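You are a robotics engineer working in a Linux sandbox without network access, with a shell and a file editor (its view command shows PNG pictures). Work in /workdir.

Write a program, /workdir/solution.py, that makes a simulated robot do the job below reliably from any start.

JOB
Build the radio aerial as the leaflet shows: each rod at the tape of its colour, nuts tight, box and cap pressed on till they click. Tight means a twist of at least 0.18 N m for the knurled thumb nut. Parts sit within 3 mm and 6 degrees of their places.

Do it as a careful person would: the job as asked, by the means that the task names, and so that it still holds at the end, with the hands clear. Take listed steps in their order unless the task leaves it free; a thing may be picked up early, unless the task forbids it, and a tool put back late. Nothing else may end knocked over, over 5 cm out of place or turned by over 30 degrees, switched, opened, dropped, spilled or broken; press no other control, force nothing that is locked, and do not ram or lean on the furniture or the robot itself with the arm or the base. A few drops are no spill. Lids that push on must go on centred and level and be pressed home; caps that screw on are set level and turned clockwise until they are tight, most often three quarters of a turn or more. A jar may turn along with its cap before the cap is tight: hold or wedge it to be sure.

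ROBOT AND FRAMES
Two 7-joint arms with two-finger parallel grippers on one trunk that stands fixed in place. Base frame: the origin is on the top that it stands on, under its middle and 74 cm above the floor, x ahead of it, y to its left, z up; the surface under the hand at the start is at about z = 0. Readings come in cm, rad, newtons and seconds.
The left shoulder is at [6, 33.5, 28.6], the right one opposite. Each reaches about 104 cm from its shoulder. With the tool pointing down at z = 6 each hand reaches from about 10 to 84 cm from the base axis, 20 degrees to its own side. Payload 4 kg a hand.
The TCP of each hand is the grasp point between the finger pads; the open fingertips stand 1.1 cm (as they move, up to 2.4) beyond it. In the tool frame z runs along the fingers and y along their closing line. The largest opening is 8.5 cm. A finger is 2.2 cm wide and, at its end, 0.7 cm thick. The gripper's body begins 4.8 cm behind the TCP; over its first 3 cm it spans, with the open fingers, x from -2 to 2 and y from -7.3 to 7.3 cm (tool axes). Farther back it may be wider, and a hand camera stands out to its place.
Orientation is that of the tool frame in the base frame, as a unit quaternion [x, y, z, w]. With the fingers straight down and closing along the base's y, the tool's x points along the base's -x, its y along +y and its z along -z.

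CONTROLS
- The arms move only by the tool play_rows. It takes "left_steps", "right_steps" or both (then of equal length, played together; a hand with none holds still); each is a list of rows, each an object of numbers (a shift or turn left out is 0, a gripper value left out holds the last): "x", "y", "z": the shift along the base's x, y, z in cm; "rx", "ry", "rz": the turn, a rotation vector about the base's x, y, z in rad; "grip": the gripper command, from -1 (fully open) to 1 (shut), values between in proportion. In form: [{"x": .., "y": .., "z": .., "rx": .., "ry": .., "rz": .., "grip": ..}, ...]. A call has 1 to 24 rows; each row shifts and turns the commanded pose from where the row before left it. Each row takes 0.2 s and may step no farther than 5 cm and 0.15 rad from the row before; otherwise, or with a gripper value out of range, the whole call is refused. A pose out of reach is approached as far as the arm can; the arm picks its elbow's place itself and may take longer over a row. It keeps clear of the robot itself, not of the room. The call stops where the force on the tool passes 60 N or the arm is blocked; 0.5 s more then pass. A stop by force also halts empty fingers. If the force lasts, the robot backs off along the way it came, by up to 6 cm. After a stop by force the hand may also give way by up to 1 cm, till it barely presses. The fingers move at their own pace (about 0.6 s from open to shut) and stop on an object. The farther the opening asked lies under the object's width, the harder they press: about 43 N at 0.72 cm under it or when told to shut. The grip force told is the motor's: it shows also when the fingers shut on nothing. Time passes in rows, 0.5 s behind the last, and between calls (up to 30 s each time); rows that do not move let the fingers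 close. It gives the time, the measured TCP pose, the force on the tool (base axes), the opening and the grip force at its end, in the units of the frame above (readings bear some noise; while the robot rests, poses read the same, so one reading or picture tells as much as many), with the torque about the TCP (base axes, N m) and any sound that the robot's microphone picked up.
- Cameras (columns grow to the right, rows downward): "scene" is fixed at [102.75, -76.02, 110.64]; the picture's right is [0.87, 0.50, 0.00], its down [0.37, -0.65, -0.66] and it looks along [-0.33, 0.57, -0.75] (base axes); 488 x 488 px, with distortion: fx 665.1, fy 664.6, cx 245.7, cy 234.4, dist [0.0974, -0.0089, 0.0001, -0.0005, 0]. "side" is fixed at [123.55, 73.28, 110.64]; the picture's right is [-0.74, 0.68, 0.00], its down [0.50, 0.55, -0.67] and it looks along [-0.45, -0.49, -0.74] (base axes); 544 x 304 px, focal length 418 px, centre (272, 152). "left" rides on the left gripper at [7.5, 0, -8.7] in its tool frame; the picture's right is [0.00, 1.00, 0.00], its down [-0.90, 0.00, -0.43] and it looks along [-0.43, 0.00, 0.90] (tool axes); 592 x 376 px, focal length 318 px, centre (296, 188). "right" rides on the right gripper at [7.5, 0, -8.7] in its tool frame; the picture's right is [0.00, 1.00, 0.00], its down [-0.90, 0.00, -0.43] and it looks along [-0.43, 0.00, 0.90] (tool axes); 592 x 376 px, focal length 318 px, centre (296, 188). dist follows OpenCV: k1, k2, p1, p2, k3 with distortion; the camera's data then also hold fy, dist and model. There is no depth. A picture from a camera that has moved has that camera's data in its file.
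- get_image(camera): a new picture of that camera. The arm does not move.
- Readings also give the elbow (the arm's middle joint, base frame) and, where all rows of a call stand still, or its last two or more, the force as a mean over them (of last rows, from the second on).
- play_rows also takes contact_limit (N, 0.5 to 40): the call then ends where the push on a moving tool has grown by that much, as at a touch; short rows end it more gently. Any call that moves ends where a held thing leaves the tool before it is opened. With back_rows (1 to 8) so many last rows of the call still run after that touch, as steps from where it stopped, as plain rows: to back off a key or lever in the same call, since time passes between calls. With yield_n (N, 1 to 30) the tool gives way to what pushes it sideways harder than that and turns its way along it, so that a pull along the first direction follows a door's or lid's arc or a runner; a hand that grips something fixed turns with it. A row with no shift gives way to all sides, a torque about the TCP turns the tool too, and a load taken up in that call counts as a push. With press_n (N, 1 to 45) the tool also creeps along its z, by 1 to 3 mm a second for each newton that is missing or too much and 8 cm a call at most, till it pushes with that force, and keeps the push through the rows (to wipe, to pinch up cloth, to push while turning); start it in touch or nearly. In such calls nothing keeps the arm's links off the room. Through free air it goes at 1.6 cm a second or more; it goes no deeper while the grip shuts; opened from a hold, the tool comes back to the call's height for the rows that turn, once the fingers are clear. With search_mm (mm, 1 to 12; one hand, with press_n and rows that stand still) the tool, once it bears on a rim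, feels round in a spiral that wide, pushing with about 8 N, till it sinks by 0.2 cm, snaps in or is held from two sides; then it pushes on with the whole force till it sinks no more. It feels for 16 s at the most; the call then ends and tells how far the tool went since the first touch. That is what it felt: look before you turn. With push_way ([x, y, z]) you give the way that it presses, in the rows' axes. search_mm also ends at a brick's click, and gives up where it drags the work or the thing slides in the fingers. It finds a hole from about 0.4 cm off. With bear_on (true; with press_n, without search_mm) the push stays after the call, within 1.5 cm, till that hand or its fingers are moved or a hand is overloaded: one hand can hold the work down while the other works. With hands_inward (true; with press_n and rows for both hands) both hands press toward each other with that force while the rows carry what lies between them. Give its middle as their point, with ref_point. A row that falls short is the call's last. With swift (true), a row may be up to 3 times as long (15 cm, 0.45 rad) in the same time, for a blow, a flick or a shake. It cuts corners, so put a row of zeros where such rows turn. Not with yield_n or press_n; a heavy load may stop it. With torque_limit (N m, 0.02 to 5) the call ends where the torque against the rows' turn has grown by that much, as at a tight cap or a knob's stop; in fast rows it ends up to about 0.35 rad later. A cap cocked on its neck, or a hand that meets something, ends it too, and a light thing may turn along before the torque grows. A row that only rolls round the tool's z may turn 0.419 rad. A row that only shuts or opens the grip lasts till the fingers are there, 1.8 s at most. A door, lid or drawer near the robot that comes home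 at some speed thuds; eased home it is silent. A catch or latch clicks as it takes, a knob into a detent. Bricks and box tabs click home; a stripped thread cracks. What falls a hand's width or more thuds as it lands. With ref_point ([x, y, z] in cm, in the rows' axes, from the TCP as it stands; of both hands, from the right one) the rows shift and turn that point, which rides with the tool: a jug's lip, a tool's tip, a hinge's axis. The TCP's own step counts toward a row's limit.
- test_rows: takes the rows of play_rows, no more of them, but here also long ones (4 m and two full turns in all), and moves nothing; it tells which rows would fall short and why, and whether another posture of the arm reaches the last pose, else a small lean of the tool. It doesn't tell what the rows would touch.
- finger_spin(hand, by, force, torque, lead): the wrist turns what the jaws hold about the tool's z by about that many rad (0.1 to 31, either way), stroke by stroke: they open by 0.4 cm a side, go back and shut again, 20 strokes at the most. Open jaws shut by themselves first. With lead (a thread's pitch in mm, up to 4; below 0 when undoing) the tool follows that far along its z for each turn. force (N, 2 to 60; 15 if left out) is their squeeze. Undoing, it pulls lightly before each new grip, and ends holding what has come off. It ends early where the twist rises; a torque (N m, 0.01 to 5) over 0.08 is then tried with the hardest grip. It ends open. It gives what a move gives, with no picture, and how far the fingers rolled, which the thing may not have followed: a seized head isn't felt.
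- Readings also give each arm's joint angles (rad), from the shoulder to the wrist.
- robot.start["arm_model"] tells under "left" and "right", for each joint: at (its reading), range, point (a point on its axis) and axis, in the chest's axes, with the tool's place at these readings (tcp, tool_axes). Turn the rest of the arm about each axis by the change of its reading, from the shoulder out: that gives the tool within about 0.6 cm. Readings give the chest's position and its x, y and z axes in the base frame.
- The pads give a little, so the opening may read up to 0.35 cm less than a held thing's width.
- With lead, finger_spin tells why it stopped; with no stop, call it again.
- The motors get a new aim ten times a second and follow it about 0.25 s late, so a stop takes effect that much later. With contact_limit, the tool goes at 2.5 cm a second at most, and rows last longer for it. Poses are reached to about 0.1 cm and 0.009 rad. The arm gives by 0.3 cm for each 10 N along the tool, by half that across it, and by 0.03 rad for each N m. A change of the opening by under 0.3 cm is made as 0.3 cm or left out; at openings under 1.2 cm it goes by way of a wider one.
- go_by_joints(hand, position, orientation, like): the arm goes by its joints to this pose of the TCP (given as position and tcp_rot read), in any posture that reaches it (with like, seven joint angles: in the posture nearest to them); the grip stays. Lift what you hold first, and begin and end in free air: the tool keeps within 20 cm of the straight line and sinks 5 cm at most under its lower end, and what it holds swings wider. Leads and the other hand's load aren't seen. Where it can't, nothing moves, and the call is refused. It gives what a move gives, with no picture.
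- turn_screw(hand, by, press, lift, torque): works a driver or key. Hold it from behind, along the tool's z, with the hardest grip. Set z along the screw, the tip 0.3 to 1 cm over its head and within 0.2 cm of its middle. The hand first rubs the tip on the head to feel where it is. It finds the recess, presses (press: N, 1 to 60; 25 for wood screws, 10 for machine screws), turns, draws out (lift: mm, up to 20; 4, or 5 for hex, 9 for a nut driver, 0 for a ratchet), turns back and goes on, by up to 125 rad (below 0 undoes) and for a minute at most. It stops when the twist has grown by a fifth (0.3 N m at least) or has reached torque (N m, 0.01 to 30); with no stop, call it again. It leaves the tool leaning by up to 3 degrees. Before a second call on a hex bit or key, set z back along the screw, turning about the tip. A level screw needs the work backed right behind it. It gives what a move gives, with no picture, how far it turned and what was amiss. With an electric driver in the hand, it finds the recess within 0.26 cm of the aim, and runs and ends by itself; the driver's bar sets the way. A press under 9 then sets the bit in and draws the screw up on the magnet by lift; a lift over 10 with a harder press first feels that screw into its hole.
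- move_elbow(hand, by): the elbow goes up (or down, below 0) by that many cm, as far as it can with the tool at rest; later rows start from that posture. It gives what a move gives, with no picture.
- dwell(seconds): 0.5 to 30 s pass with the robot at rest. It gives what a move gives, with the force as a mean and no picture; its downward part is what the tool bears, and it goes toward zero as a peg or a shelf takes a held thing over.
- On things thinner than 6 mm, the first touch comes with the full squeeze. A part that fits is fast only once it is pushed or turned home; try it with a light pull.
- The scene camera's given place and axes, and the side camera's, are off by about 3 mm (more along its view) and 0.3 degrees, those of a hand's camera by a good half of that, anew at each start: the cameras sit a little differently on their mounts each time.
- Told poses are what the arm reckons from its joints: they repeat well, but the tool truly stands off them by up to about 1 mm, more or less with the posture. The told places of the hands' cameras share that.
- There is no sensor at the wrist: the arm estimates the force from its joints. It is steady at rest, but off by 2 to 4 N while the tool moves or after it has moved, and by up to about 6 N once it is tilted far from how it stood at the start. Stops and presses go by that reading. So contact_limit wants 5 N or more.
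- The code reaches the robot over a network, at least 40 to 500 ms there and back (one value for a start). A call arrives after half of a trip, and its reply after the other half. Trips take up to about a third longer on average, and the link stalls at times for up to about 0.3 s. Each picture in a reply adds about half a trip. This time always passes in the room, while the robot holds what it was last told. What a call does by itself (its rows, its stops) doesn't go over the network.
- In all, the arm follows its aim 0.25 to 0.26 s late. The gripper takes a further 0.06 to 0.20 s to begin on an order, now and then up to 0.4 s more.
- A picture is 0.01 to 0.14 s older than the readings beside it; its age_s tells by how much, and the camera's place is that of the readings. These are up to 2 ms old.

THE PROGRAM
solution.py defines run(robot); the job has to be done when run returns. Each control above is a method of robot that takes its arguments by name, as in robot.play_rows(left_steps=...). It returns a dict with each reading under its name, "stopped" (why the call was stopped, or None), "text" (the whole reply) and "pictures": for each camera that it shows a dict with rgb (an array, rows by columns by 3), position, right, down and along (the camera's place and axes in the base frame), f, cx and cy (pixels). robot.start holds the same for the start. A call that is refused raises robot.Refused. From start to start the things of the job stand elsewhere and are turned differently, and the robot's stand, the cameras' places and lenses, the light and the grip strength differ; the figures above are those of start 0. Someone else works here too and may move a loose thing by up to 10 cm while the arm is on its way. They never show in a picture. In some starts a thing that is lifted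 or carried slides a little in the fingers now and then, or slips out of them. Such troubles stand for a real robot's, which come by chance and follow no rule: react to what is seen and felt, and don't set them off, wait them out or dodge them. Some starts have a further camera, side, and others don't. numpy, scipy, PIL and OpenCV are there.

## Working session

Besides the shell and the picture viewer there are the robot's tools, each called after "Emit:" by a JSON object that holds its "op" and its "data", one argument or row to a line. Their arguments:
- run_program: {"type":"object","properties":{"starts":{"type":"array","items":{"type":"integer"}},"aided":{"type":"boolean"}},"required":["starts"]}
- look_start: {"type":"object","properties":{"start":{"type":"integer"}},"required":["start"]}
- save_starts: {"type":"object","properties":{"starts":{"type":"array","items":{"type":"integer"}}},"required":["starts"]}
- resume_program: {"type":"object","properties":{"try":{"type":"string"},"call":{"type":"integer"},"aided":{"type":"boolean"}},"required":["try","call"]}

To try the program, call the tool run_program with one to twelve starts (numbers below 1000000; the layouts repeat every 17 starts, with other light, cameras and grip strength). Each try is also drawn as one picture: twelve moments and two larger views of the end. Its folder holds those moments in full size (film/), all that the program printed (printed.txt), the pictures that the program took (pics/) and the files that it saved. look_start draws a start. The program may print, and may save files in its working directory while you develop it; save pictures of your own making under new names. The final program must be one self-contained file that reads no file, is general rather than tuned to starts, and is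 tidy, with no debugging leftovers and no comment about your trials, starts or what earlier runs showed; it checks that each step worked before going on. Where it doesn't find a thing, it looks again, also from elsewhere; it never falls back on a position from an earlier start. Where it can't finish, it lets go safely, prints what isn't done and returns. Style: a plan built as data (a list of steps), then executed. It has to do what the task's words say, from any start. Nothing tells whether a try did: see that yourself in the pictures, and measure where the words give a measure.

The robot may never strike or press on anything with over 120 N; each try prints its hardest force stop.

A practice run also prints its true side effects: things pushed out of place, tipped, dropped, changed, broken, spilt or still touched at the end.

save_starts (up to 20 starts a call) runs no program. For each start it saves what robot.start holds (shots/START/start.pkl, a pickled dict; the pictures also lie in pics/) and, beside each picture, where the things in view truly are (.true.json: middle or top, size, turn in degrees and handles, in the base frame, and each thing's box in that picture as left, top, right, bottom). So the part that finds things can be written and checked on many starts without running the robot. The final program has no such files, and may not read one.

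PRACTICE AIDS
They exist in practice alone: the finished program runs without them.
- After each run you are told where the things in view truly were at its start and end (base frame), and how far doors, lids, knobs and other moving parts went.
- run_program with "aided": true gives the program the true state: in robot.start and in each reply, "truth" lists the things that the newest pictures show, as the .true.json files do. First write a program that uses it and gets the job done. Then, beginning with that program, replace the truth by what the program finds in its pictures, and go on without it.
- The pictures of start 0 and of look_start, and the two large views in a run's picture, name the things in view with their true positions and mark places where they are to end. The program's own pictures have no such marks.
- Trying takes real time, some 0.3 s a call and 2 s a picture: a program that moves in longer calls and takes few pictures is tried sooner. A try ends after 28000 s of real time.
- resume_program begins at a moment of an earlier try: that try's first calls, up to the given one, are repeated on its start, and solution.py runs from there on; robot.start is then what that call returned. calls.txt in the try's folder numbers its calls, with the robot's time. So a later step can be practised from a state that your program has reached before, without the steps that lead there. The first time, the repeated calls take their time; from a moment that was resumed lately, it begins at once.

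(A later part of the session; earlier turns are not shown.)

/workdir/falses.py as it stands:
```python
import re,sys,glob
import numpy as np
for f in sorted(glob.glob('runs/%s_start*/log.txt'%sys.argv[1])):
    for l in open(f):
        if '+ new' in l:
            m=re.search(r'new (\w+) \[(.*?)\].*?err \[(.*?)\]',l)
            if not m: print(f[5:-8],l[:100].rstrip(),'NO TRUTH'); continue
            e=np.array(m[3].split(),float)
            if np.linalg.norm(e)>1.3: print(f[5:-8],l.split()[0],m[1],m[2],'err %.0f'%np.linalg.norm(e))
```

Emit:
{"op": "run_program", "data": {
  "starts": [19,21,22,23,24,25,26,28,29,30,31,33],
  "aided": true
}}

```text
start 19: the program ran to its end; ended at 1599 s after 459 calls; force stops 0; side effects: none; picture: runs/014_start19/film.png
truly, at the start (base frame, cm): rod saddle middle [61.5, -10.1, 2.0], turned 120.0 degrees; red-tipped rod middle [58.0, 53.0, 2.6], turned 90.0 degrees; rod saddle middle [67.8, 3.0, 2.0], turned 69.0 degrees; yellow-tipped rod middle [58.0, 43.4, 2.6], turned 90.0 degrees; rod saddle middle [73.6, 3.3, 1.6], turned 99.0 degrees; green-tipped rod middle [58.0, 57.8, 2.6], turned 90.0 degrees; rod saddle middle [50.6, -3.5, 2.0], turned 92.0 degrees; blue-tipped rod middle [58.0, 48.2, 2.6], turned 90.0 degrees; knurled thumb nut middle [70.0, -9.2, 1.6], turned 64.0 degrees; knurled thumb nut middle [61.5, -15.5, 1.6], turned 90.0 degrees; knurled thumb nut middle [53.7, -11.4, 1.6], turned -7.0 degrees; knurled thumb nut middle [36.4, -13.7, 0.7], turned -113.0 degrees; feed box middle [53.3, -20.5, 2.7], turned -80.0 degrees; weather cap middle [65.6, -21.6, 1.9], turned 45.0 degrees; aerial leaflet middle [28.1, 24.4, 13.3], turned 92.0 degrees; aerial boom middle [58.0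, 18.0, 5.3], turned 90.0 degrees
truly, at the end (base frame, cm): rod saddle middle [58.0, 1.1, 4.8], turned 89.0 degrees; red-tipped rod middle [58.1, 1.2, 5.8], turned 89.0 degrees; rod saddle middle [58.1, 23.0, 4.8], turned 90.0 degrees; yellow-tipped rod middle [58.1, 11.1, 5.8], turned 90.0 degrees; rod saddle middle [58.1, 35.1, 4.8], turned 90.0 degrees; green-tipped rod middle [58.1, 23.0, 5.8], turned 90.0 degrees; rod saddle middle [58.1, 11.1, 4.8], turned 90.0 degrees; blue-tipped rod middle [58.1, 35.1, 5.8], turned 89.0 degrees; knurled thumb nut middle [58.0, 35.1, 7.0], turned 48.0 degrees; knurled thumb nut middle [58.0, 1.1, 7.0], turned 80.0 degrees; knurled thumb nut middle [58.0, 23.1, 7.0], turned -28.0 degrees; knurled thumb nut middle [58.0, 11.1, 7.0], turned -127.0 degrees; feed box middle [58.0, 17.1, 6.2], turned -90.0 degrees; weather cap middle [58.0, 17.1, 8.3], turned 37.0 degrees; aerial leaflet middle [28.1, 24.4, 13.3], turned 92.0 degrees; jar of marmalade middle [9.0, 65.0, 17.0], turned -10.0 degrees
The aerial is built.

start 21: the program ran to its end; ended at 631 s after 341 calls; force stops 0; side effects: none; picture: runs/014_start21/film.png
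truly, at the start (base frame, cm): rod saddle middle [58.6, -34.7, 1.6], turned -15.0 degrees; red-tipped rod middle [58.0, 43.0, 2.6], turned 90.0 degrees; rod saddle middle [75.1, -26.8, 1.6], turned -178.0 degrees; yellow-tipped rod middle [58.0, 33.4, 2.6], turned 90.0 degrees; rod saddle middle [70.4, -16.6, 2.0], turned -6.0 degrees; green-tipped rod middle [58.0, 47.8, 2.6], turned 90.0 degrees; rod saddle middle [34.3, -27.8, 1.1], turned 37.0 degrees; blue-tipped rod middle [58.0, 38.2, 2.6], turned 90.0 degrees; knurled thumb nut middle [65.0, -20.9, 1.6], turned -90.0 degrees; knurled thumb nut middle [59.2, -25.5, 1.6], turned 54.0 degrees; knurled thumb nut middle [55.9, -20.1, 1.6], turned 132.0 degrees; knurled thumb nut middle [48.0, -22.4, 1.6], turned 160.0 degrees; feed box middle [52.6, -34.2, 2.7], turned -5.0 degrees; weather cap middle [63.0, -31.5, 1.9], turned 90.0 degrees; aerial boom middle [58.0, 8.0, 5.3], turned 90.0 degrees; aerial board middle [58.0, 8.0, 2.1], turned 90.0 degrees
truly, at the end (base frame, cm): rod saddle middle [58.1, -9.1, 4.8], turned -90.0 degrees; red-tipped rod middle [58.1, -9.1, 5.8], turned 90.0 degrees; rod saddle middle [58.0, 12.8, 4.8], turned -90.0 degrees; yellow-tipped rod middle [58.0, 0.8, 5.8], turned 90.0 degrees; rod saddle middle [58.0, 24.9, 4.8], turned -90.0 degrees; green-tipped rod middle [57.9, 39.7, 3.2], turned -90.0 degrees; rod saddle middle [58.0, 0.8, 4.8], turned 90.0 degrees; blue-tipped rod middle [58.0, 38.2, 2.6], turned 90.0 degrees; knurled thumb nut middle [65.0, -20.9, 1.6], turned -90.0 degrees; knurled thumb nut middle [59.2, -25.5, 1.6], turned 54.0 degrees; knurled thumb nut middle [55.9, -20.1, 1.6], turned 132.0 degrees; knurled thumb nut middle [48.0, -22.4, 1.6], turned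 160.0 degrees; feed box middle [52.6, -34.2, 2.7], turned -5.0 degrees; weather cap middle [63.0, -31.5, 1.9], turned 90.0 degrees; jar of marmalade middle [9.0, 55.0, 17.0], turned -10.0 degrees
Not done (no hand can take the rod): green rod, blue rod, thumb nut on the red rod, thumb nut on the yellow rod, thumb nut on the green rod, thumb nut on the blue rod, feed box, weather cap.

start 22: the program ran to its end; ended at 1380 s after 423 calls; force stops 0; side effects: none; picture: runs/014_start22/film.png
truly, at the start (base frame, cm): rod saddle middle [61.1, -37.3, 2.0], turned -129.0 degrees; red-tipped rod middle [48.0, 38.0, 2.6], turned 90.0 degrees; rod saddle middle [58.0, 0.6, 2.0], turned 66.0 degrees; yellow-tipped rod middle [48.0, 28.4, 2.6], turned 90.0 degrees; rod saddle middle [62.7, -12.4, 2.0], turned 19.0 degrees; green-tipped rod middle [48.0, 42.8, 2.6], turned 90.0 degrees; rod saddle middle [38.5, -13.7, 2.0], turned -64.0 degrees; blue-tipped rod middle [48.0, 33.2, 2.6], turned 90.0 degrees; knurled thumb nut middle [62.2, -25.6, 1.6], turned 173.0 degrees; knurled thumb nut middle [49.3, -30.2, 1.6], turned -20.0 degrees; knurled thumb nut middle [42.5, -30.1, 1.6], turned -103.0 degrees; knurled thumb nut middle [30.0, -29.7, 0.7], turned 69.0 degrees; feed box middle [38.9, -39.3, 2.7], turned 26.0 degrees; weather cap middle [53.6, -39.4, 1.9], turned -21.0 degrees; aerial boom middle [48.0, 3.0, 5.3], turned 90.0 degrees; aerial board middle [48.0, 3.0, 2.1], turned 90.0 degrees
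truly, at the end (base frame, cm): rod saddle middle [48.1, -13.9, 4.8], turned -89.0 degrees; red-tipped rod middle [48.1, -13.9, 5.8], turned 90.0 degrees; rod saddle middle [48.1, 20.1, 4.8], turned 90.0 degrees; yellow-tipped rod middle [48.0, -3.9, 5.8], turned 90.0 degrees; rod saddle middle [48.1, 8.1, 4.8], turned 90.0 degrees; green-tipped rod middle [48.1, 8.1, 5.8], turned 90.0 degrees; rod saddle middle [48.0, -3.9, 4.8], turned -90.0 degrees; blue-tipped rod middle [48.1, 20.1, 5.8], turned 90.0 degrees; knurled thumb nut middle [48.1, 20.1, 7.0], turned 151.0 degrees; knurled thumb nut middle [48.0, -13.9, 7.0], turned -35.0 degrees; knurled thumb nut middle [48.1, -3.9, 7.0], turned -121.0 degrees; knurled thumb nut middle [48.1, 8.1, 7.0], turned 52.0 degrees; feed box middle [48.1, 2.1, 6.2], turned 90.0 degrees; weather cap middle [48.1, 2.1, 8.4], turned -26.0 degrees
The aerial is built.

start 23: the program ran to its end; ended at 1355 s after 428 calls; force stops 0; side effects: none; picture: runs/014_start23/film.png
truly, at the start (base frame, cm): rod saddle middle [42.7, 4.0, 2.0], turned 94.0 degrees; red-tipped rod middle [48.0, 43.0, 2.6], turned 90.0 degrees; rod saddle middle [58.1, 9.5, 2.0], turned -136.0 degrees; yellow-tipped rod middle [48.0, 33.4, 2.6], turned 90.0 degrees; rod saddle middle [43.5, -8.6, 2.0], turned 146.0 degrees; green-tipped rod middle [48.0, 47.8, 2.6], turned 90.0 degrees; rod saddle middle [41.1, 9.0, 2.0], turned 167.0 degrees; blue-tipped rod middle [48.0, 38.2, 2.6], turned 90.0 degrees; knurled thumb nut middle [56.7, -23.4, 1.6], turned -172.0 degrees; knurled thumb nut middle [51.5, -25.5, 1.6], turned 90.0 degrees; knurled thumb nut middle [45.0, -19.2, 1.6], turned -102.0 degrees; knurled thumb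 nut middle [31.0, -21.9, 0.9], turned 63.0 degrees; feed box middle [42.9, -28.7, 2.7], turned 111.0 degrees; weather cap middle [49.1, -32.3, 1.9], turned -61.0 degrees; aerial boom middle [48.0, 8.0, 5.3], turned 90.0 degrees; aerial board middle [48.0, 8.0, 2.1], turned 90.0 degrees
truly, at the end (base frame, cm): rod saddle middle [48.1, 1.2, 4.8], turned 90.0 degrees; red-tipped rod middle [48.0, -8.9, 5.8], turned 90.0 degrees; rod saddle middle [48.0, 25.1, 4.8], turned -90.0 degrees; yellow-tipped rod middle [48.1, 1.1, 5.8], turned 90.0 degrees; rod saddle middle [48.0, -8.8, 4.8], turned 90.0 degrees; green-tipped rod middle [48.1, 13.1, 5.8], turned 91.0 degrees; rod saddle middle [48.1, 13.1, 4.8], turned 90.0 degrees; blue-tipped rod middle [48.0, 25.1, 5.8], turned 89.0 degrees; knurled thumb nut middle [48.0, 1.1, 7.0], turned 167.0 degrees; knurled thumb nut middle [48.0, -8.9, 7.0], turned 73.0 degrees; knurled thumb nut middle [48.0, 25.1, 7.0], turned -133.0 degrees; knurled thumb nut middle [48.0, 13.1, 7.0], turned 53.0 degrees; feed box middle [48.0, 7.1, 6.2], turned 90.0 degrees; weather cap middle [48.0, 7.1, 8.3], turned -61.0 degrees
The aerial is built.

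start 24: the program ran to its end; ended at 1550 s after 520 calls; force stops 0; side effects: none; picture: runs/014_start24/film.png
truly, at the start (base frame, cm): rod saddle middle [49.2, -31.5, 2.0], turned 130.0 degrees; red-tipped rod middle [78.5, 17.7, 2.6], turned 45.0 degrees; rod saddle middle [40.4, -12.4, 2.0], turned 3.0 degrees; yellow-tipped rod middle [71.7, 10.9, 2.6], turned 45.0 degrees; rod saddle middle [54.9, -22.0, 2.0], turned -54.0 degrees; green-tipped rod middle [81.9, 21.1, 2.6], turned 45.0 degrees; rod saddle middle [9.1, -7.5, 1.1], turned -123.0 degrees; blue-tipped rod middle [75.1, 14.3, 2.6], turned 45.0 degrees; knurled thumb nut middle [39.8, -38.1, 1.6], turned 13.0 degrees; knurled thumb nut middle [41.2, -26.3, 1.6], turned 68.0 degrees; knurled thumb nut middle [34.2, -23.8, 1.6], turned 152.0 degrees; knurled thumb nut middle [34.9, -16.8, 1.6], turned -45.0 degrees; feed box middle [29.7, -33.8, 2.7], turned 167.0 degrees; weather cap middle [33.6, -41.6, 1.9], turned -98.0 degrees; aerial leaflet middle [30.8, 14.1, 13.3], turned 35.0 degrees; aerial boom middle [53.7, -7.1, 5.3], turned 45.0 degrees
truly, at the end (base frame, cm): rod saddle middle [57.2, -3.6, 4.8], turned 45.0 degrees; red-tipped rod middle [41.6, -19.1, 5.8], turned 45.0 degrees; rod saddle middle [41.7, -19.1, 4.8], turned 45.0 degrees; yellow-tipped rod middle [48.7, -12.1, 5.8], turned 45.0 degrees; rod saddle middle [65.7, 4.9, 4.8], turned -135.0 degrees; green-tipped rod middle [57.2, -3.6, 5.8], turned 46.0 degrees; rod saddle middle [48.8, -12.1, 4.8], turned -135.0 degrees; blue-tipped rod middle [65.7, 4.9, 5.8], turned 45.0 degrees; knurled thumb nut middle [41.7, -19.1, 7.0], turned -17.0 degrees; knurled thumb nut middle [48.8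, -12.0, 7.0], turned 62.0 degrees; knurled thumb nut middle [57.3, -3.6, 7.0], turned 151.0 degrees; knurled thumb nut middle [65.8, 4.9, 7.0], turned -79.0 degrees; feed box middle [53.0, -7.8, 6.2], turned -135.0 degrees; weather cap middle [53.0, -7.8, 8.3], turned -109.0 degrees; jar of marmalade middle [52.3, 60.8, 17.0], turned -55.0 degrees; jar of rosella jam middle [45.3, 67.9, 17.0], turned -55.0 degrees
The aerial is built.

start 25: the program ran to its end; ended at 1429 s after 478 calls; force stops 0; side effects: none; picture: runs/014_start25/film.png
truly, at the start (base frame, cm): rod saddle middle [53.4, -0.7, 2.0], turned 95.0 degrees; red-tipped rod middle [58.0, 53.0, 2.6], turned 90.0 degrees; rod saddle middle [73.5, -8.8, 2.0], turned -49.0 degrees; yellow-tipped rod middle [58.0, 43.4, 2.6], turned 90.0 degrees; rod saddle middle [64.3, 1.0, 2.0], turned -77.0 degrees; green-tipped rod middle [58.0, 57.8, 2.6], turned 90.0 degrees; rod saddle middle [51.3, 4.6, 2.0], turned -160.0 degrees; blue-tipped rod middle [58.0, 48.2, 2.6], turned 90.0 degrees; knurled thumb nut middle [69.8, -16.6, 1.6], turned -62.0 degrees; knurled thumb nut middle [61.5, -15.5, 1.6], turned 90.0 degrees; knurled thumb nut middle [54.5, -15.5, 1.6], turned 90.0 degrees; knurled thumb nut middle [44.7, -16.4, 1.6], turned 121.0 degrees; feed box middle [52.5, -24.3, 2.7], turned 2.0 degrees; weather cap middle [65.2, -21.2, 1.9], turned 111.0 degrees; aerial leaflet middle [28.7, 21.5, 13.3], turned 95.0 degrees; aerial boom middle [58.0, 18.0, 5.3], turned 90.0 degrees
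truly, at the end (base frame, cm): rod saddle middle [58.0, 1.2, 4.8], turned 90.0 degrees; red-tipped rod middle [58.0, 1.1, 5.8], turned 90.0 degrees; rod saddle middle [58.0, 23.1, 4.8], turned 90.0 degrees; yellow-tipped rod middle [58.0, 11.1, 5.8], turned 90.0 degrees; rod saddle middle [58.0, 11.2, 4.8], turned -90.0 degrees; green-tipped rod middle [58.1, 23.2, 5.8], turned 90.0 degrees; rod saddle middle [58.1, 35.1, 4.8], turned -90.0 degrees; blue-tipped rod middle [58.1, 35.1, 5.8], turned 90.0 degrees; knurled thumb nut middle [58.0, 1.1, 7.0], turned -73.0 degrees; knurled thumb nut middle [58.1, 35.1, 7.0], turned 60.0 degrees; knurled thumb nut middle [58.1, 23.1, 7.0], turned 73.0 degrees; knurled thumb nut middle [58.0, 11.1, 7.0], turned 103.0 degrees; feed box middle [58.1, 17.1, 6.2], turned 90.0 degrees; weather cap middle [58.1, 17.1, 8.3], turned 108.0 degrees; jar of marmalade middle [9.0, 65.0, 17.0], turned -10.0 degrees; aerial leaflet middle [28.7, 21.5, 13.3], turned 95.0 degrees
The aerial is built.

start 26: the program ran to its end; ended at 574 s after 264 calls; force stops 0; side effects: none; picture: runs/014_start26/film.png
truly, at the start (base frame, cm): rod saddle middle [71.8, -11.2, 2.0], turned 144.0 degrees; red-tipped rod middle [58.0, 53.0, 2.6], turned 90.0 degrees; rod saddle middle [73.5, -18.0, 2.0], turned 160.0 degrees; yellow-tipped rod middle [58.0, 43.4, 2.6], turned 90.0 degrees; rod saddle middle [74.7, 15.7, 1.8], turned 18.0 degrees; green-tipped rod middle [58.0, 57.8, 2.6], turned 90.0 degrees; rod saddle middle [49.4, 10.1, 2.0], turned -152.0 degrees; blue-tipped rod middle [58.0, 48.2, 2.6], turned 90.0 degrees; knurled thumb nut middle [68.6, -4.3, 1.6], turned -22.0 degrees; knurled thumb nut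 middle [58.0, -15.9, 1.6], turned 44.0 degrees; knurled thumb nut middle [56.5, -7.7, 1.6], turned 159.0 degrees; knurled thumb nut middle [47.4, -5.4, 1.6], turned 134.0 degrees; feed box middle [53.7, -21.5, 2.7], turned -137.0 degrees; weather cap middle [59.8, -20.4, 1.9], turned -175.0 degrees; aerial leaflet middle [27.9, 25.0, 13.3], turned 82.0 degrees; aerial boom middle [58.0, 18.0, 5.3], turned 90.0 degrees
truly, at the end (base frame, cm): rod saddle middle [58.0, 11.0, 4.8], turned 90.0 degrees; red-tipped rod middle [58.0, 53.1, 2.6], turned 90.0 degrees; rod saddle middle [58.0, 1.1, 4.8], turned 90.0 degrees; yellow-tipped rod middle [58.0, 43.4, 2.6], turned 90.0 degrees; rod saddle middle [58.0, 35.0, 4.8], turned -90.0 degrees; green-tipped rod middle [58.0, 57.8, 2.6], turned 90.0 degrees; rod saddle middle [58.0, 23.0, 4.8], turned -90.0 degrees; blue-tipped rod middle [58.0, 48.2, 2.6], turned 90.0 degrees; knurled thumb nut middle [68.6, -4.3, 1.6], turned -22.0 degrees; knurled thumb nut middle [58.0, -15.9, 1.6], turned 44.0 degrees; knurled thumb nut middle [56.5, -7.7, 1.6], turned 158.0 degrees; knurled thumb nut middle [47.4, -5.4, 1.6], turned 134.0 degrees; feed box middle [53.7, -21.5, 2.7], turned -138.0 degrees; weather cap middle [59.8, -20.4, 1.9], turned -175.0 degrees; aerial leaflet middle [27.9, 25.0, 13.3], turned 82.0 degrees; jar of marmalade middle [9.0, 65.0, 17.0], turned -10.0 degrees
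Not done (the rod is not where it was): red rod, yellow rod, green rod, blue rod, thumb nut on the red rod, thumb nut on the yellow rod, thumb nut on the green rod, thumb nut on the blue rod, feed box, weather cap.

start 28: the program ran to its end; ended at 328 s after 179 calls; force stops 0; side effects: ae saddle2 on the floor; picture: runs/014_start28/film.png
truly, at the start (base frame, cm): rod saddle middle [64.4, -13.1, 2.0], turned 30.0 degrees; red-tipped rod middle [58.0, 43.0, 2.6], turned 90.0 degrees; rod saddle middle [53.2, -8.6, 2.0], turned 33.0 degrees; yellow-tipped rod middle [58.0, 33.4, 2.6], turned 90.0 degrees; rod saddle middle [73.3, -9.7, 2.0], turned -158.0 degrees; green-tipped rod middle [58.0, 47.8, 2.6], turned 90.0 degrees; rod saddle middle [35.4, -19.5, 1.1], turned -113.0 degrees; blue-tipped rod middle [58.0, 38.2, 2.6], turned 90.0 degrees; knurled thumb nut middle [73.4, -26.9, 1.6], turned 10.0 degrees; knurled thumb nut middle [62.7, -20.2, 1.6], turned 108.0 degrees; knurled thumb nut middle [56.0, -22.1, 1.6], turned 156.0 degrees; knurled thumb nut middle [51.3, -14.1, 1.6], turned -135.0 degrees; feed box middle [53.0, -31.5, 3.4], turned 90.0 degrees; weather cap middle [58.1, -32.5, 1.9], turned 169.0 degrees; aerial leaflet middle [30.4, 13.0, 13.3], turned 90.0 degrees; aerial boom middle [58.0, 8.0, 5.3], turned 90.0 degrees
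truly, at the end (base frame, cm): rod saddle middle [58.0, 13.1, 4.8], turned 89.0 degrees; red-tipped rod middle [58.0, 43.0, 2.6], turned 90.0 degrees; rod saddle middle [58.0, -9.1, 4.8], turned 90.0 degrees; yellow-tipped rod middle [58.0, 33.4, 2.6], turned 90.0 degrees; rod saddle middle [188.9, -38.2, -72.9], turned 47.0 degrees; green-tipped rod middle [58.0, 47.8, 2.6], turned 90.0 degrees; rod saddle middle [58.0, 1.0, 4.8], turned -90.0 degrees; blue-tipped rod middle [58.0, 38.2, 2.6], turned 90.0 degrees; knurled thumb nut middle [73.4, -26.9, 1.6], turned 10.0 degrees; knurled thumb nut middle [62.7, -20.2, 1.6], turned 108.0 degrees; knurled thumb nut middle [56.0, -22.1, 1.6], turned 156.0 degrees; knurled thumb nut middle [51.3, -14.1, 1.6], turned -135.0 degrees; feed box middle [53.0, -31.5, 3.4], turned 90.0 degrees; weather cap middle [58.1, -32.5, 1.9], turned 169.0 degrees; jar of marmalade middle [9.0, 55.0, 17.0], turned -10.0 degrees
Not done (no loose saddle is to be seen): saddle at the blue tape, red rod, yellow rod, green rod, blue rod, thumb nut on the red rod, thumb nut on the yellow rod, thumb nut on the green rod, thumb nut on the blue rod, feed box, weather cap.

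start 29: the program ran to its end; ended at 1571 s after 540 calls; force stops 0; side effects: none; picture: runs/014_start29/film.png
truly, at the start (base frame, cm): rod saddle middle [68.8, 0.0, 2.0], turned 50.0 degrees; red-tipped rod middle [53.0, 48.0, 2.6], turned 90.0 degrees; rod saddle middle [50.9, -18.6, 2.0], turned 64.0 degrees; yellow-tipped rod middle [53.0, 38.4, 2.6], turned 90.0 degrees; rod saddle middle [58.2, -2.2, 2.0], turned 161.0 degrees; green-tipped rod middle [53.0, 52.8, 2.6], turned 90.0 degrees; rod saddle middle [22.0, -9.8, 1.1], turned -92.0 degrees; blue-tipped rod middle [53.0, 43.2, 2.6], turned 90.0 degrees; knurled thumb nut middle [68.1, -21.6, 1.6], turned -14.0 degrees; knurled thumb nut middle [55.9, -22.0, 1.6], turned -86.0 degrees; knurled thumb nut middle [51.5, -13.4, 1.6], turned -123.0 degrees; knurled thumb nut middle [43.6, -11.6, 1.6], turned 178.0 degrees; feed box middle [45.5, -30.8, 2.5], turned -160.0 degrees; weather cap middle [56.1, -32.6, 1.2], turned 179.0 degrees; aerial boom middle [53.0, 13.0, 5.3], turned 90.0 degrees; aerial board middle [53.0, 13.0, 2.1], turned 90.0 degrees
truly, at the end (base frame, cm): rod saddle middle [53.0, 29.9, 4.8], turned 90.0 degrees; red-tipped rod middle [53.0, -4.0, 5.8], turned 90.0 degrees; rod saddle middle [53.0, -4.0, 4.8], turned 90.0 degrees; yellow-tipped rod middle [53.1, 6.0, 5.8], turned 90.0 degrees; rod saddle middle [53.0, 17.9, 4.8], turned 90.0 degrees; green-tipped rod middle [53.0, 17.9, 5.8], turned 91.0 degrees; rod saddle middle [53.0, 6.0, 4.8], turned -91.0 degrees; blue-tipped rod middle [53.0, 29.9, 5.8], turned 90.0 degrees; knurled thumb nut middle [53.1, 6.0, 7.0], turned -36.0 degrees; knurled thumb nut middle [53.0, -4.0, 7.0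], turned -99.0 degrees; knurled thumb nut middle [53.1, 30.0, 7.0], turned -128.0 degrees; knurled thumb nut middle [53.1, 18.0, 7.0], turned 165.0 degrees; feed box middle [53.1, 12.0, 6.2], turned -89.0 degrees; weather cap middle [53.1, 12.0, 8.3], turned -107.0 degrees
The aerial is built.

start 30: the program ran to its end; ended at 1357 s after 437 calls; force stops 0; side effects: none; picture: runs/014_start30/film.png
truly, at the start (base frame, cm): rod saddle middle [71.9, -19.1, 2.0], turned 158.0 degrees; red-tipped rod middle [58.0, 43.0, 2.6], turned 90.0 degrees; rod saddle middle [73.8, 3.3, 2.0], turned 143.0 degrees; yellow-tipped rod middle [58.0, 33.4, 2.6], turned 90.0 degrees; rod saddle middle [68.0, 1.2, 2.0], turned 6.0 degrees; green-tipped rod middle [58.0, 47.8, 2.6], turned 90.0 degrees; rod saddle middle [45.8, -8.7, 2.0], turned -89.0 degrees; blue-tipped rod middle [58.0, 38.2, 2.6], turned 90.0 degrees; knurled thumb nut middle [68.5, -25.5, 1.6], turned 90.0 degrees; knurled thumb nut middle [62.0, -26.9, 1.6], turned 173.0 degrees; knurled thumb nut middle [56.1, -22.0, 1.6], turned 70.0 degrees; knurled thumb nut middle [26.3, -23.7, 0.7], turned -16.0 degrees; feed box middle [53.0, -31.5, 3.4], turned 90.0 degrees; weather cap middle [63.0, -31.5, 1.9], turned 90.0 degrees; aerial leaflet middle [27.7, 12.4, 13.3], turned 96.0 degrees; aerial boom middle [58.0, 8.0, 5.3], turned 90.0 degrees
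truly, at the end (base frame, cm): rod saddle middle [58.0, -8.9, 4.8], turned 89.0 degrees; red-tipped rod middle [58.1, -8.9, 5.8], turned 89.0 degrees; rod saddle middle [58.0, 25.2, 4.8], turned 90.0 degrees; yellow-tipped rod middle [58.1, 1.1, 5.8], turned 90.0 degrees; rod saddle middle [58.1, 13.1, 4.8], turned 89.0 degrees; green-tipped rod middle [58.1, 13.1, 5.8], turned 89.0 degrees; rod saddle middle [58.0, 1.1, 4.8], turned -90.0 degrees; blue-tipped rod middle [58.1, 25.2, 5.8], turned 90.0 degrees; knurled thumb nut middle [58.0, 1.1, 7.0], turned 79.0 degrees; knurled thumb nut middle [58.0, -8.9, 7.0], turned 154.0 degrees; knurled thumb nut middle [58.1, 25.1, 7.0], turned 58.0 degrees; knurled thumb nut middle [58.0, 13.1, 7.0], turned -34.0 degrees; feed box middle [58.0, 7.1, 6.2], turned 90.0 degrees; weather cap middle [58.0, 7.1, 8.3], turned 79.0 degrees; jar of marmalade middle [9.0, 55.0, 17.0], turned -10.0 degrees
The aerial is built.

start 31: the program ran to its end; ended at 1421 s after 411 calls; force stops 0; side effects: none; picture: runs/014_start31/film.png
truly, at the start (base frame, cm): rod saddle middle [59.6, -6.8, 2.0], turned -77.0 degrees; red-tipped rod middle [58.0, 53.0, 2.6], turned 90.0 degrees; rod saddle middle [58.5, -22.2, 2.0], turned -169.0 degrees; yellow-tipped rod middle [58.0, 43.4, 2.6], turned 90.0 degrees; rod saddle middle [62.7, -1.7, 2.0], turned 121.0 degrees; green-tipped rod middle [58.0, 57.8, 2.6], turned 90.0 degrees; rod saddle middle [43.2, -20.3, 2.0], turned 23.0 degrees; blue-tipped rod middle [58.0, 48.2, 2.6], turned 90.0 degrees; knurled thumb nut middle [73.3, -18.8, 1.6], turned 35.0 degrees; knurled thumb nut middle [59.3, -14.8, 1.6], turned 41.0 degrees; knurled thumb nut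 middle [54.5, -15.5, 1.6], turned 90.0 degrees; knurled thumb nut middle [46.4, -2.9, 1.6], turned 120.0 degrees; feed box middle [53.0, -21.5, 3.4], turned 90.0 degrees; weather cap middle [64.9, -24.6, 1.9], turned 56.0 degrees; aerial leaflet middle [29.1, 24.1, 13.3], turned 88.0 degrees; aerial boom middle [58.0, 18.0, 5.3], turned 90.0 degrees
truly, at the end (base frame, cm): rod saddle middle [58.1, 34.9, 4.8], turned -90.0 degrees; red-tipped rod middle [58.1, 1.0, 5.8], turned 90.0 degrees; rod saddle middle [58.1, 10.9, 4.8], turned -91.0 degrees; yellow-tipped rod middle [58.0, 10.9, 5.8], turned 91.0 degrees; rod saddle middle [58.0, 1.0, 4.8], turned 90.0 degrees; green-tipped rod middle [58.1, 23.0, 5.8], turned 90.0 degrees; rod saddle middle [58.1, 23.0, 4.8], turned 90.0 degrees; blue-tipped rod middle [58.1, 34.9, 5.8], turned 89.0 degrees; knurled thumb nut middle [58.0, 1.0, 7.0], turned 28.0 degrees; knurled thumb nut middle [58.0, 23.0, 7.0], turned 16.0 degrees; knurled thumb nut middle [58.0, 11.0, 7.0], turned 74.0 degrees; knurled thumb nut middle [58.1, 35.0, 7.0], turned 93.0 degrees; feed box middle [58.0, 17.0, 6.2], turned 90.0 degrees; weather cap middle [58.0, 17.0, 8.3], turned 58.0 degrees; aerial leaflet middle [29.1, 24.1, 13.3], turned 88.0 degrees; jar of marmalade middle [9.0, 65.0, 17.0], turned -10.0 degrees
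The aerial is built.

start 33: the program ran to its end; ended at 1467 s after 542 calls; force stops 0; side effects: none; picture: runs/014_start33/film.png
truly, at the start (base frame, cm): rod saddle middle [69.5, 2.8, 2.0], turned -70.0 degrees; red-tipped rod middle [58.0, 43.0, 2.6], turned 90.0 degrees; rod saddle middle [71.4, -13.3, 2.0], turned 77.0 degrees; yellow-tipped rod middle [58.0, 33.4, 2.6], turned 90.0 degrees; rod saddle middle [72.5, -32.9, 2.0], turned 99.0 degrees; green-tipped rod middle [58.0, 47.8, 2.6], turned 90.0 degrees; rod saddle middle [44.6, -19.9, 2.0], turned 178.0 degrees; blue-tipped rod middle [58.0, 38.2, 2.6], turned 90.0 degrees; knurled thumb nut middle [65.5, -22.9, 1.6], turned 76.0 degrees; knurled thumb nut middle [63.1, -14.6, 1.6], turned -23.0 degrees; knurled thumb nut middle [54.5, -25.5, 1.6], turned 90.0 degrees; knurled thumb nut middle [28.5, -14.8, 0.7], turned -66.0 degrees; feed box middle [53.0, -31.5, 3.4], turned 90.0 degrees; weather cap middle [61.3, -31.0, 1.9], turned 69.0 degrees; aerial leaflet middle [28.8, 15.0, 13.3], turned 88.0 degrees; aerial boom middle [58.0, 8.0, 5.3], turned 90.0 degrees
truly, at the end (base frame, cm): rod saddle middle [58.1, 25.0, 4.8], turned -90.0 degrees; red-tipped rod middle [58.0, -9.0, 5.8], turned 90.0 degrees; rod saddle middle [58.0, 13.0, 4.8], turned 90.0 degrees; yellow-tipped rod middle [58.0, 1.0, 5.8], turned 90.0 degrees; rod saddle middle [58.0, -9.0, 4.8], turned 90.0 degrees; green-tipped rod middle [58.1, 13.0, 5.8], turned 90.0 degrees; rod saddle middle [58.0, 1.0, 4.8], turned 90.0 degrees; blue-tipped rod middle [58.0, 25.0, 5.8], turned 90.0 degrees; knurled thumb nut middle [58.0, -8.9, 7.0], turned 60.0 degrees; knurled thumb nut middle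 [58.0, 25.1, 7.0], turned -101.0 degrees; knurled thumb nut middle [58.0, 1.1, 7.0], turned 79.0 degrees; knurled thumb nut middle [58.0, 13.1, 7.0], turned -88.0 degrees; feed box middle [58.0, 7.1, 6.2], turned 90.0 degrees; weather cap middle [58.0, 7.1, 8.3], turned 78.0 degrees; jar of marmalade middle [9.0, 55.0, 17.0], turned -10.0 degrees
The aerial is built.
```

```bash
cd /workdir; for s in 19 21 22 23 24 25 26 28 29 30 31 33; do echo "== $s"; grep "TROUBLE" runs/014_start$s/log.txt | sed 's/TROUBLE//; s/ @ / @/; s/ <.*//' | awk '{n=$1; $1="";$2=""; if($0==p){printf " %s",n} else {printf "\n%s: %s",$0,n}; p=$0}' | cut -c1-150; echo; done | grep -v '^$'; python3 falses.py 014
```

```text
== 19
  the saddle is not where it was @pick: 70
  no hand can take the nut @advance: 230
  the box is not where it was @pick: 383
== 21
  the saddle lies otherwise than it seemed @pick: 29
  the saddle is not where it was @inspect: 56
  no hand can take the saddle @advance: 123
  the rod slipped out of the fingers @check_hold: 177 245
  no hand can take the rod @advance: 252 258 265 271 277 284 291 297 303 309 316 322 328 334 340
== 22
== 23
  no hand can take the saddle @advance: 67
  the saddle is not where it was @inspect: 70
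  no hand can take the nut @advance: 205
== 24
  the saddle is not where it was @inspect: 45 49
  no hand can take the saddle @advance: 52
  the saddle is not where it was @inspect: 55
  the saddle is not where it was @pick: 109
  the fingers met something on their way to the saddle @pick: 121
  no hand can take the rod @advance: 194 197
  the rod slipped out of the fingers @check_hold: 231
== 25
  the cap does not go on @thread_on: 443
== 26
  the saddle is not where it was @inspect: 25
  the saddle lies otherwise than it seemed @pick: 78 87
  the rod is not where it was @pick: 158
  no hand can take the rod @advance: 166
  no hand can take the saddle @advance: 172
  the rod is not where it was @inspect: 176
  no hand can take the rod @advance: 179
  no hand can take the saddle @advance: 186 192 198 204 211 218 224 230
  the rod is not where it was @pick: 237
  the fingers did not close on the rod as they should @pick: 253
  the rod is not where it was @pick: 262
== 28
  the saddle slipped out of the fingers @check_hold: 100
== 29
  the saddle lies otherwise than it seemed @pick: 48
  the saddle is not where it was @inspect: 53 125
  no hand can take the saddle @advance: 129 132
  the rod lies otherwise than it seemed @pick: 183
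  the nut is not where it was @pick: 357
== 30
  no hand can take the nut @advance: 312
== 31
== 33
  the saddle lies otherwise than it seemed @pick: 30
  the nut is not on its post @look_over: 314
  the box is not where it was @inspect: 460
014_start19 383 saddle  52.92 -19.6    2.91 err 21
014_start21 25 saddle  56.62 -34.16   2.91 err 2
014_start21 123 saddle  71.01 -15.56   2.72 err 1
014_start23 67 saddle 41.7   7.65  2.62 err 2
014_start24 20 saddle  48.89 -15.1    2.3  err 9
014_start24 45 saddle  44.91 -18.85   2.75 err 4
014_start24 45 saddle  48.34 -15.41   2.72 err 8
014_start26 22 saddle 57.75 57.99  2.46 err 46
014_start26 22 saddle 59.99  8.93  2.24 err 11
014_start26 52 saddle  54.11 -21.06   2.69 err 20
014_start26 158 saddle 58.32 52.65  2.75 err 18
014_start26 237 saddle 58.1  53.23  2.84 err 18
014_start26 262 saddle 58.14 53.33  2.8  err 18
014_start29 22 saddle 54.79  4.07  2.25 err 7
014_start29 103 saddle 55.23 -1.47  2.86 err 4
014_start29 125 saddle 54.97  3.73  2.83 err 4
014_start29 362 cap  51.56 -13.42   2.07 err 20
014_start29 400 saddle 55.28 -1.34  2.69 err 4
014_start29 400 saddle 55.29 13.19  2.2  err 6
014_start29 400 saddle 55.29 21.23  2.2  err 5
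014_start29 400 saddle 55.3  27.    2.19 err 4
014_start29 400 saddle 55.27  9.22  2.2  err 5
014_start29 511 saddle  59.66 -24.64   2.39 err 22
014_start30 316 saddle  52.11 -31.63   2.3  err 24
014_start33 21 cap  65.54 -22.9    1.93 err 9
014_start33 21 cap  28.45 -15.03   0.91 err 37
```

```bash
cd /workdir && W=170 ./F 14 28 86 103; ls runs/014_start28/film | head -30; grep -E "^ *(9[5-9]|100)\b" runs/014_start28/calls.txt | cut -c1-400
```

```text
 86 173.3 . r 4 p [57.79 12.98 11.82] F [0.1, 0.7, -0.7] w 3.6 
 87 173.3 track True boom [57.78 7.9 -0.03] yaw 89.85 true [58.0, 8.0, 5.3] 90.0 0
 87 173.3 seated local [ 5.06 -0.03 4.77] saddle [57.83 12.97 4.74] yaw 89 tilt 0 ( [-0.17 -0.13 -0.06] 89.0 tilt 0)
 87 173.3 ==== STEP saddle at the blue tape cpu 36
 89 176.8 . r 8 p [75.54 -9.67 14.69] F [-0.9, -0.4, -0.2] w 3.6 
 90 178.1 . r 1 p [75.52 -9.67 14.76] F [-0.1, 0.0, -0.7] w 5.98 
 91 178.1 refit saddle [73.08 -9.78 1.98] yaw 22 tilt 0 ( [-0.22 -0.08 -0.02] -158.0 tilt 0) share 0.81
 91 178.1 - gone nut [ 73.51 -26.91 1.6 ] yaw -1 tilt 0 ( [ 0.11 -0.01 -0. ] 10.0 tilt 0)
 91 178.1 + new nut [ 73.11 -26.96 1.6 ] yaw -9 tilt 0 ( [-0.29 -0.06 0. ] 10.0 tilt 0)
 92 178.1 pick right to [67.78 6.88 1.98] saddle [73.08 -9.78 1.98] yaw 22 tilt 0 ( [-0.22 -0.08 -0.02] -158.0 tilt 0) lean 15/15 open 5.2 width 3.6
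 93 184.2 . r 1 p [75.51 -9.67 14.75] F [-0.2, 0.1, -0.9] w 5.2 
 94 186.2 . r 5 p [ 71.48 -10.41 9.1 ] F [-0.3, -0.3, -0.7] w 5.2 
 95 186.2 refit saddle [73.09 -9.8 1.98] yaw 22 tilt 0 ( [-0.21 -0.1 -0.02] -158.0 tilt 0) share 0.74
 96 188.5 . r 2 p [ 71.71 -10.51 8.64] F [-0.8, -0.7, -0.4] w 5.2 
 97 191.8 . r 12 cl p [ 72.95 -10.02 3.84] F [-0.3, -0.7, -0.2] w 5.2 
 98 193.5 . r 1 p [ 72.84 -10.04 3.79] F [-1.0, -0.8, -0.1] w 3.6 
 99 195.3 . r 5 p [ 72.89 -10.03 8.37] F [-0.4, 0.2, -1.3] w 3.6 
 99 195.3 > put_down
 100 198.0 . r 13 p [67.83 5.91 11.87] F [-0.2, -0.3, -0.9] w 0.0 STOP stopped in row 9 (right hand): the held thing left the tool; the commanded pose is now the measured
 100 198.0 TROUBLE the saddle slipped out of the fingers @ check_hold < follow < travel
 100 198.0 > recover
 101 199.2 . r 2 p [67.83 5.89 13.09] F [-0.4, -0.4, -1.5] w 0.0 HEARD thud
 101 199.2 > view_of
 103 201.9 . r 6 p [54.38 5.92 30.36] F [0.9, 0.5, 0.4] w 0.0 
00_0s.png
01_20s.png
02_53s.png
03_73s.png
04_94s.png
05_115s.png
06_140s.png
07_170s.png
08_204s.png
09_244s.png
10_288s.png
11_328s.png
95 186.6 s get_image
96 188.5 s play_rows
97 191.8 s play_rows
98 193.5 s play_rows
99 195.3 s play_rows
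100 198.0 s play_rows
```

```bash
cd /workdir && W=170 ./F 14 21 168 180;echo; W=170 ./F 14 21 236 252; echo; W=170 ./F 14 24 224 233; echo;  W=170 ./F 13 3 76 81; W=170 ./F 13 3 133 137
```

```text
 168 320.2 refit red [58.04 43.01 2.49] yaw 90 tilt 13 ( [ 0.04 0.01 -0.11] 90.0 tilt 15) share 0.78
 168 320.2 refit blue [58.02 38.14 2.57] yaw 90 tilt 9 ( [ 0.02 -0.06 -0.03] 90.0 tilt 15) share 0.72
 169 320.2 pick left final red [58.04 43.01 2.49] yaw 90 tilt 13 ( [ 0.04 0.01 -0.11] 90.0 tilt 15) lean 13/0 open 3.0 width 1.4
 170 324.8 . l 1 p [57.59 42.02 16.26] F [-2.3, -2.5, -0.4] w 3.01 
 171 327.8 . l 11 p [57.94 41.32 10.03] F [-0.9, -0.8, 0.0] w 3.01 
 172 327.8 refit red [58.02 42.97 2.49] yaw 90 tilt 9 ( [ 0.02 -0.03 -0.11] 90.0 tilt 15) share 0.70
 173 329.4 . l 2 p [58.04 41.82 9.71] F [-1.2, -2.2, 0.2] w 3.01 
 174 332.6 . l 12 cl p [58.03 42.6 4.63] F [-1.0, -1.3, 2.5] w 3.01 
 175 333.9 . l 1 p [58.06 42.63 4.68] F [-0.9, -0.1, 1.4] w 1.44 
 176 335.6 . l 5 p [58.07 42.53 9.19] F [-1.3, -2.3, -1.0] w 1.41 
 176 335.6 > thread_on
 177 337.1 . l 24 p [58.06 41.14 14.88] F [-0.9, 1.1, 0.9] w 0.0 STOP stopped in row 4 (left hand): the held thing left the tool; the commanded pose is now the measured o
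 177 337.1 TROUBLE the rod slipped out of the fingers @ check_hold < follow < travel
 177 337.1 > recover
 177 337.1 > view_of
 179 339.4 . l 6 p [57.4 41.08 33.43] F [-0.6, -1.9, -1.4] w 0.0 
 180 340.9 . l 1 p [57.39 41.11 33.41] F [-0.4, -1.8, -1.3] w 8.51 

 236 428.2 refit green [58. 47.82 2.51] yaw 90 tilt 14 ( [ 0. 0.02 -0.09] 90.0 tilt 15) share 0.76
 237 428.2 pick left final green [58. 47.82 2.51] yaw 90 tilt 14 ( [ 0. 0.02 -0.09] 90.0 tilt 15) lean 14/0 open 3.0 width 1.4
 238 431.2 . l 1 p [57.48 46.87 16.15] F [-1.3, -1.9, -0.6] w 2.94 
 239 434.2 . l 11 p [58. 45.92 10.09] F [-0.3, -1.6, 0.7] w 2.94 
 240 434.2 refit green [58. 47.78 2.51] yaw 90 tilt 10 ( [ 0. -0.02 -0.09] 90.0 tilt 15) share 0.71
 241 435.9 . l 2 p [58.01 46.56 9.76] F [-0.7, -1.4, -0.6] w 2.94 
 242 439.0 . l 12 cl p [57.9 47.35 4.6 ] F [-0.8, -0.9, 0.2] w 2.94 
 243 440.3 . l 1 p [57.91 47.43 4.62] F [-2.4, 1.5, 0.3] w 1.41 
 244 442.0 . l 5 p [57.89 47.31 9.23] F [-0.1, -1.0, -3.5] w 1.41 
 244 442.0 > thread_on
 245 444.2 . l 18 p [57.95 35.91 14.93] F [-1.0, -1.2, -0.7] w 0.0 STOP stopped in row 8 (left hand): the held thing left the tool; the commanded pose is now the measured
 245 444.2 TROUBLE the rod slipped out of the fingers @ check_hold < follow < travel
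 245 444.2 > recover
 245 444.2 > view_of
 247 446.4 . l 6 p [50.46 35.92 32.58] F [-1.2, -0.8, 0.0] w 0.0 
 248 447.9 . l 1 p [50.49 35.9 32.54] F [-1.1, -0.7, 0.0] w 8.51 
 249 447.9 + new green [57.8 39.66 3.44] yaw -91 tilt 31 ( [-0.1 -0.04 0.24] -90.0 tilt 135)
 251 451.7 . l 9 p [57.25 38.68 17.03] F [-0.6, -2.0, 1.2] w 8.51 
 252 451.7 refit green [57.87 39.66 3.43] yaw -91 tilt 41 ( [-0.03 -0.04 0.23] -90.0 tilt 135) share 0.60
 252 451.7 TROUBLE no hand can take the rod @ advance < do < g
 252 451.7 > recover

 224 416.0 . l 1 p [73.14 16.05 14.33] F [0.0, -1.1, -1.4] w 2.97 
 225 419.3 . l 13 p [79.31 21.48 9.97] F [-0.3, -1.5, -0.3] w 2.97 
 226 419.3 refit green [81.82 21.12 2.53] yaw 45 tilt 15 ( [-0.08 0.02 -0.07] 45.0 tilt 15) share 0.85
 227 420.8 . l 2 p [79.11 21.16 9.55] F [-0.4, -1.0, -0.6] w 2.97 
 228 423.9 . l 12 cl p [81.01 21.14 4.83] F [-1.2, -2.0, 0.1] w 2.97 
 229 425.1 . l 1 p [81.01 21.12 4.87] F [-1.4, -1.9, 0.4] w 1.4 
 230 426.8 . l 5 p [81.03 21.19 9.4 ] F [-0.6, -1.7, -3.1] w 1.4 
 230 426.8 > thread_on
 231 428.0 . l 18 p [80.99 21.12 14.86] F [-0.5, -1.6, -1.5] w 0.0 STOP stopped in row 4 (left hand): the held thing left the tool; the commanded pose is now the measured
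 231 428.0 TROUBLE the rod slipped out of the fingers @ check_hold < follow < travel
 231 428.0 > recover
 231 428.0 > view_of
 233 430.5 . l 8 p [74.74 21.08 32.9 ] F [0.5, -2.4, -1.3] w 0.0 

 76 168.6 . r 2 p [ 59.5 -17.81 8.84] F [-0.1, -1.3, 1.9] w 5.25 
 77 172.0 . r 12 cl p [ 59.44 -17.88 3.91] F [1.0, -2.3, -0.1] w 5.25 
 78 173.4 . r 1 p [ 59.49 -17.87 3.94] F [-0.5, -1.1, 0.2] w 3.6 
 79 175.3 . r 5 p [ 59.5 -17.84 8.4 ] F [-0.8, -0.2, -0.5] w 3.6 
 79 175.3 > thread_on
 80 178.1 . r 16 p [52.03 -1.25 12.07] F [-0.4, -1.2, 0.0] w 0.0 STOP stopped in row 10 (right hand): the held thing left the tool; the commanded pose is now the measured
 80 178.1 TROUBLE the saddle slipped out of the fingers @ check_hold < follow < travel
 80 178.1 > recover
 81 179.4 . r 2 p [51.99 -1.24 13.05] F [-0.1, -1.3, -1.3] w 0.0 
 133 280.3 . r 2 p [58.11 -4.11 6.12] F [2.1, -1.1, 4.3] w 4.19 
 134 283.6 . r 12 cl p [58.11 0.24 3.58] F [1.7, -0.8, 3.1] w 4.19 
 135 285.0 . r 1 p [58.16 0.19 3.6 ] F [1.5, -0.1, 2.6] w 2.59 
 136 286.7 . r 5 p [58.07 0.17 8.08] F [2.6, -1.5, 1.1] w 0.0 STOP stopped in row 5 (right hand): the held thing left the tool; the commanded pose is now the measured one
 136 286.7 TROUBLE the saddle slipped out of the fingers @ check_hold < follow < glide
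 136 286.7 > recover
 137 288.8 . r 6 p [58.01 0.16 13. ] F [0.0, 1.7, 0.9] w 0.0 
```

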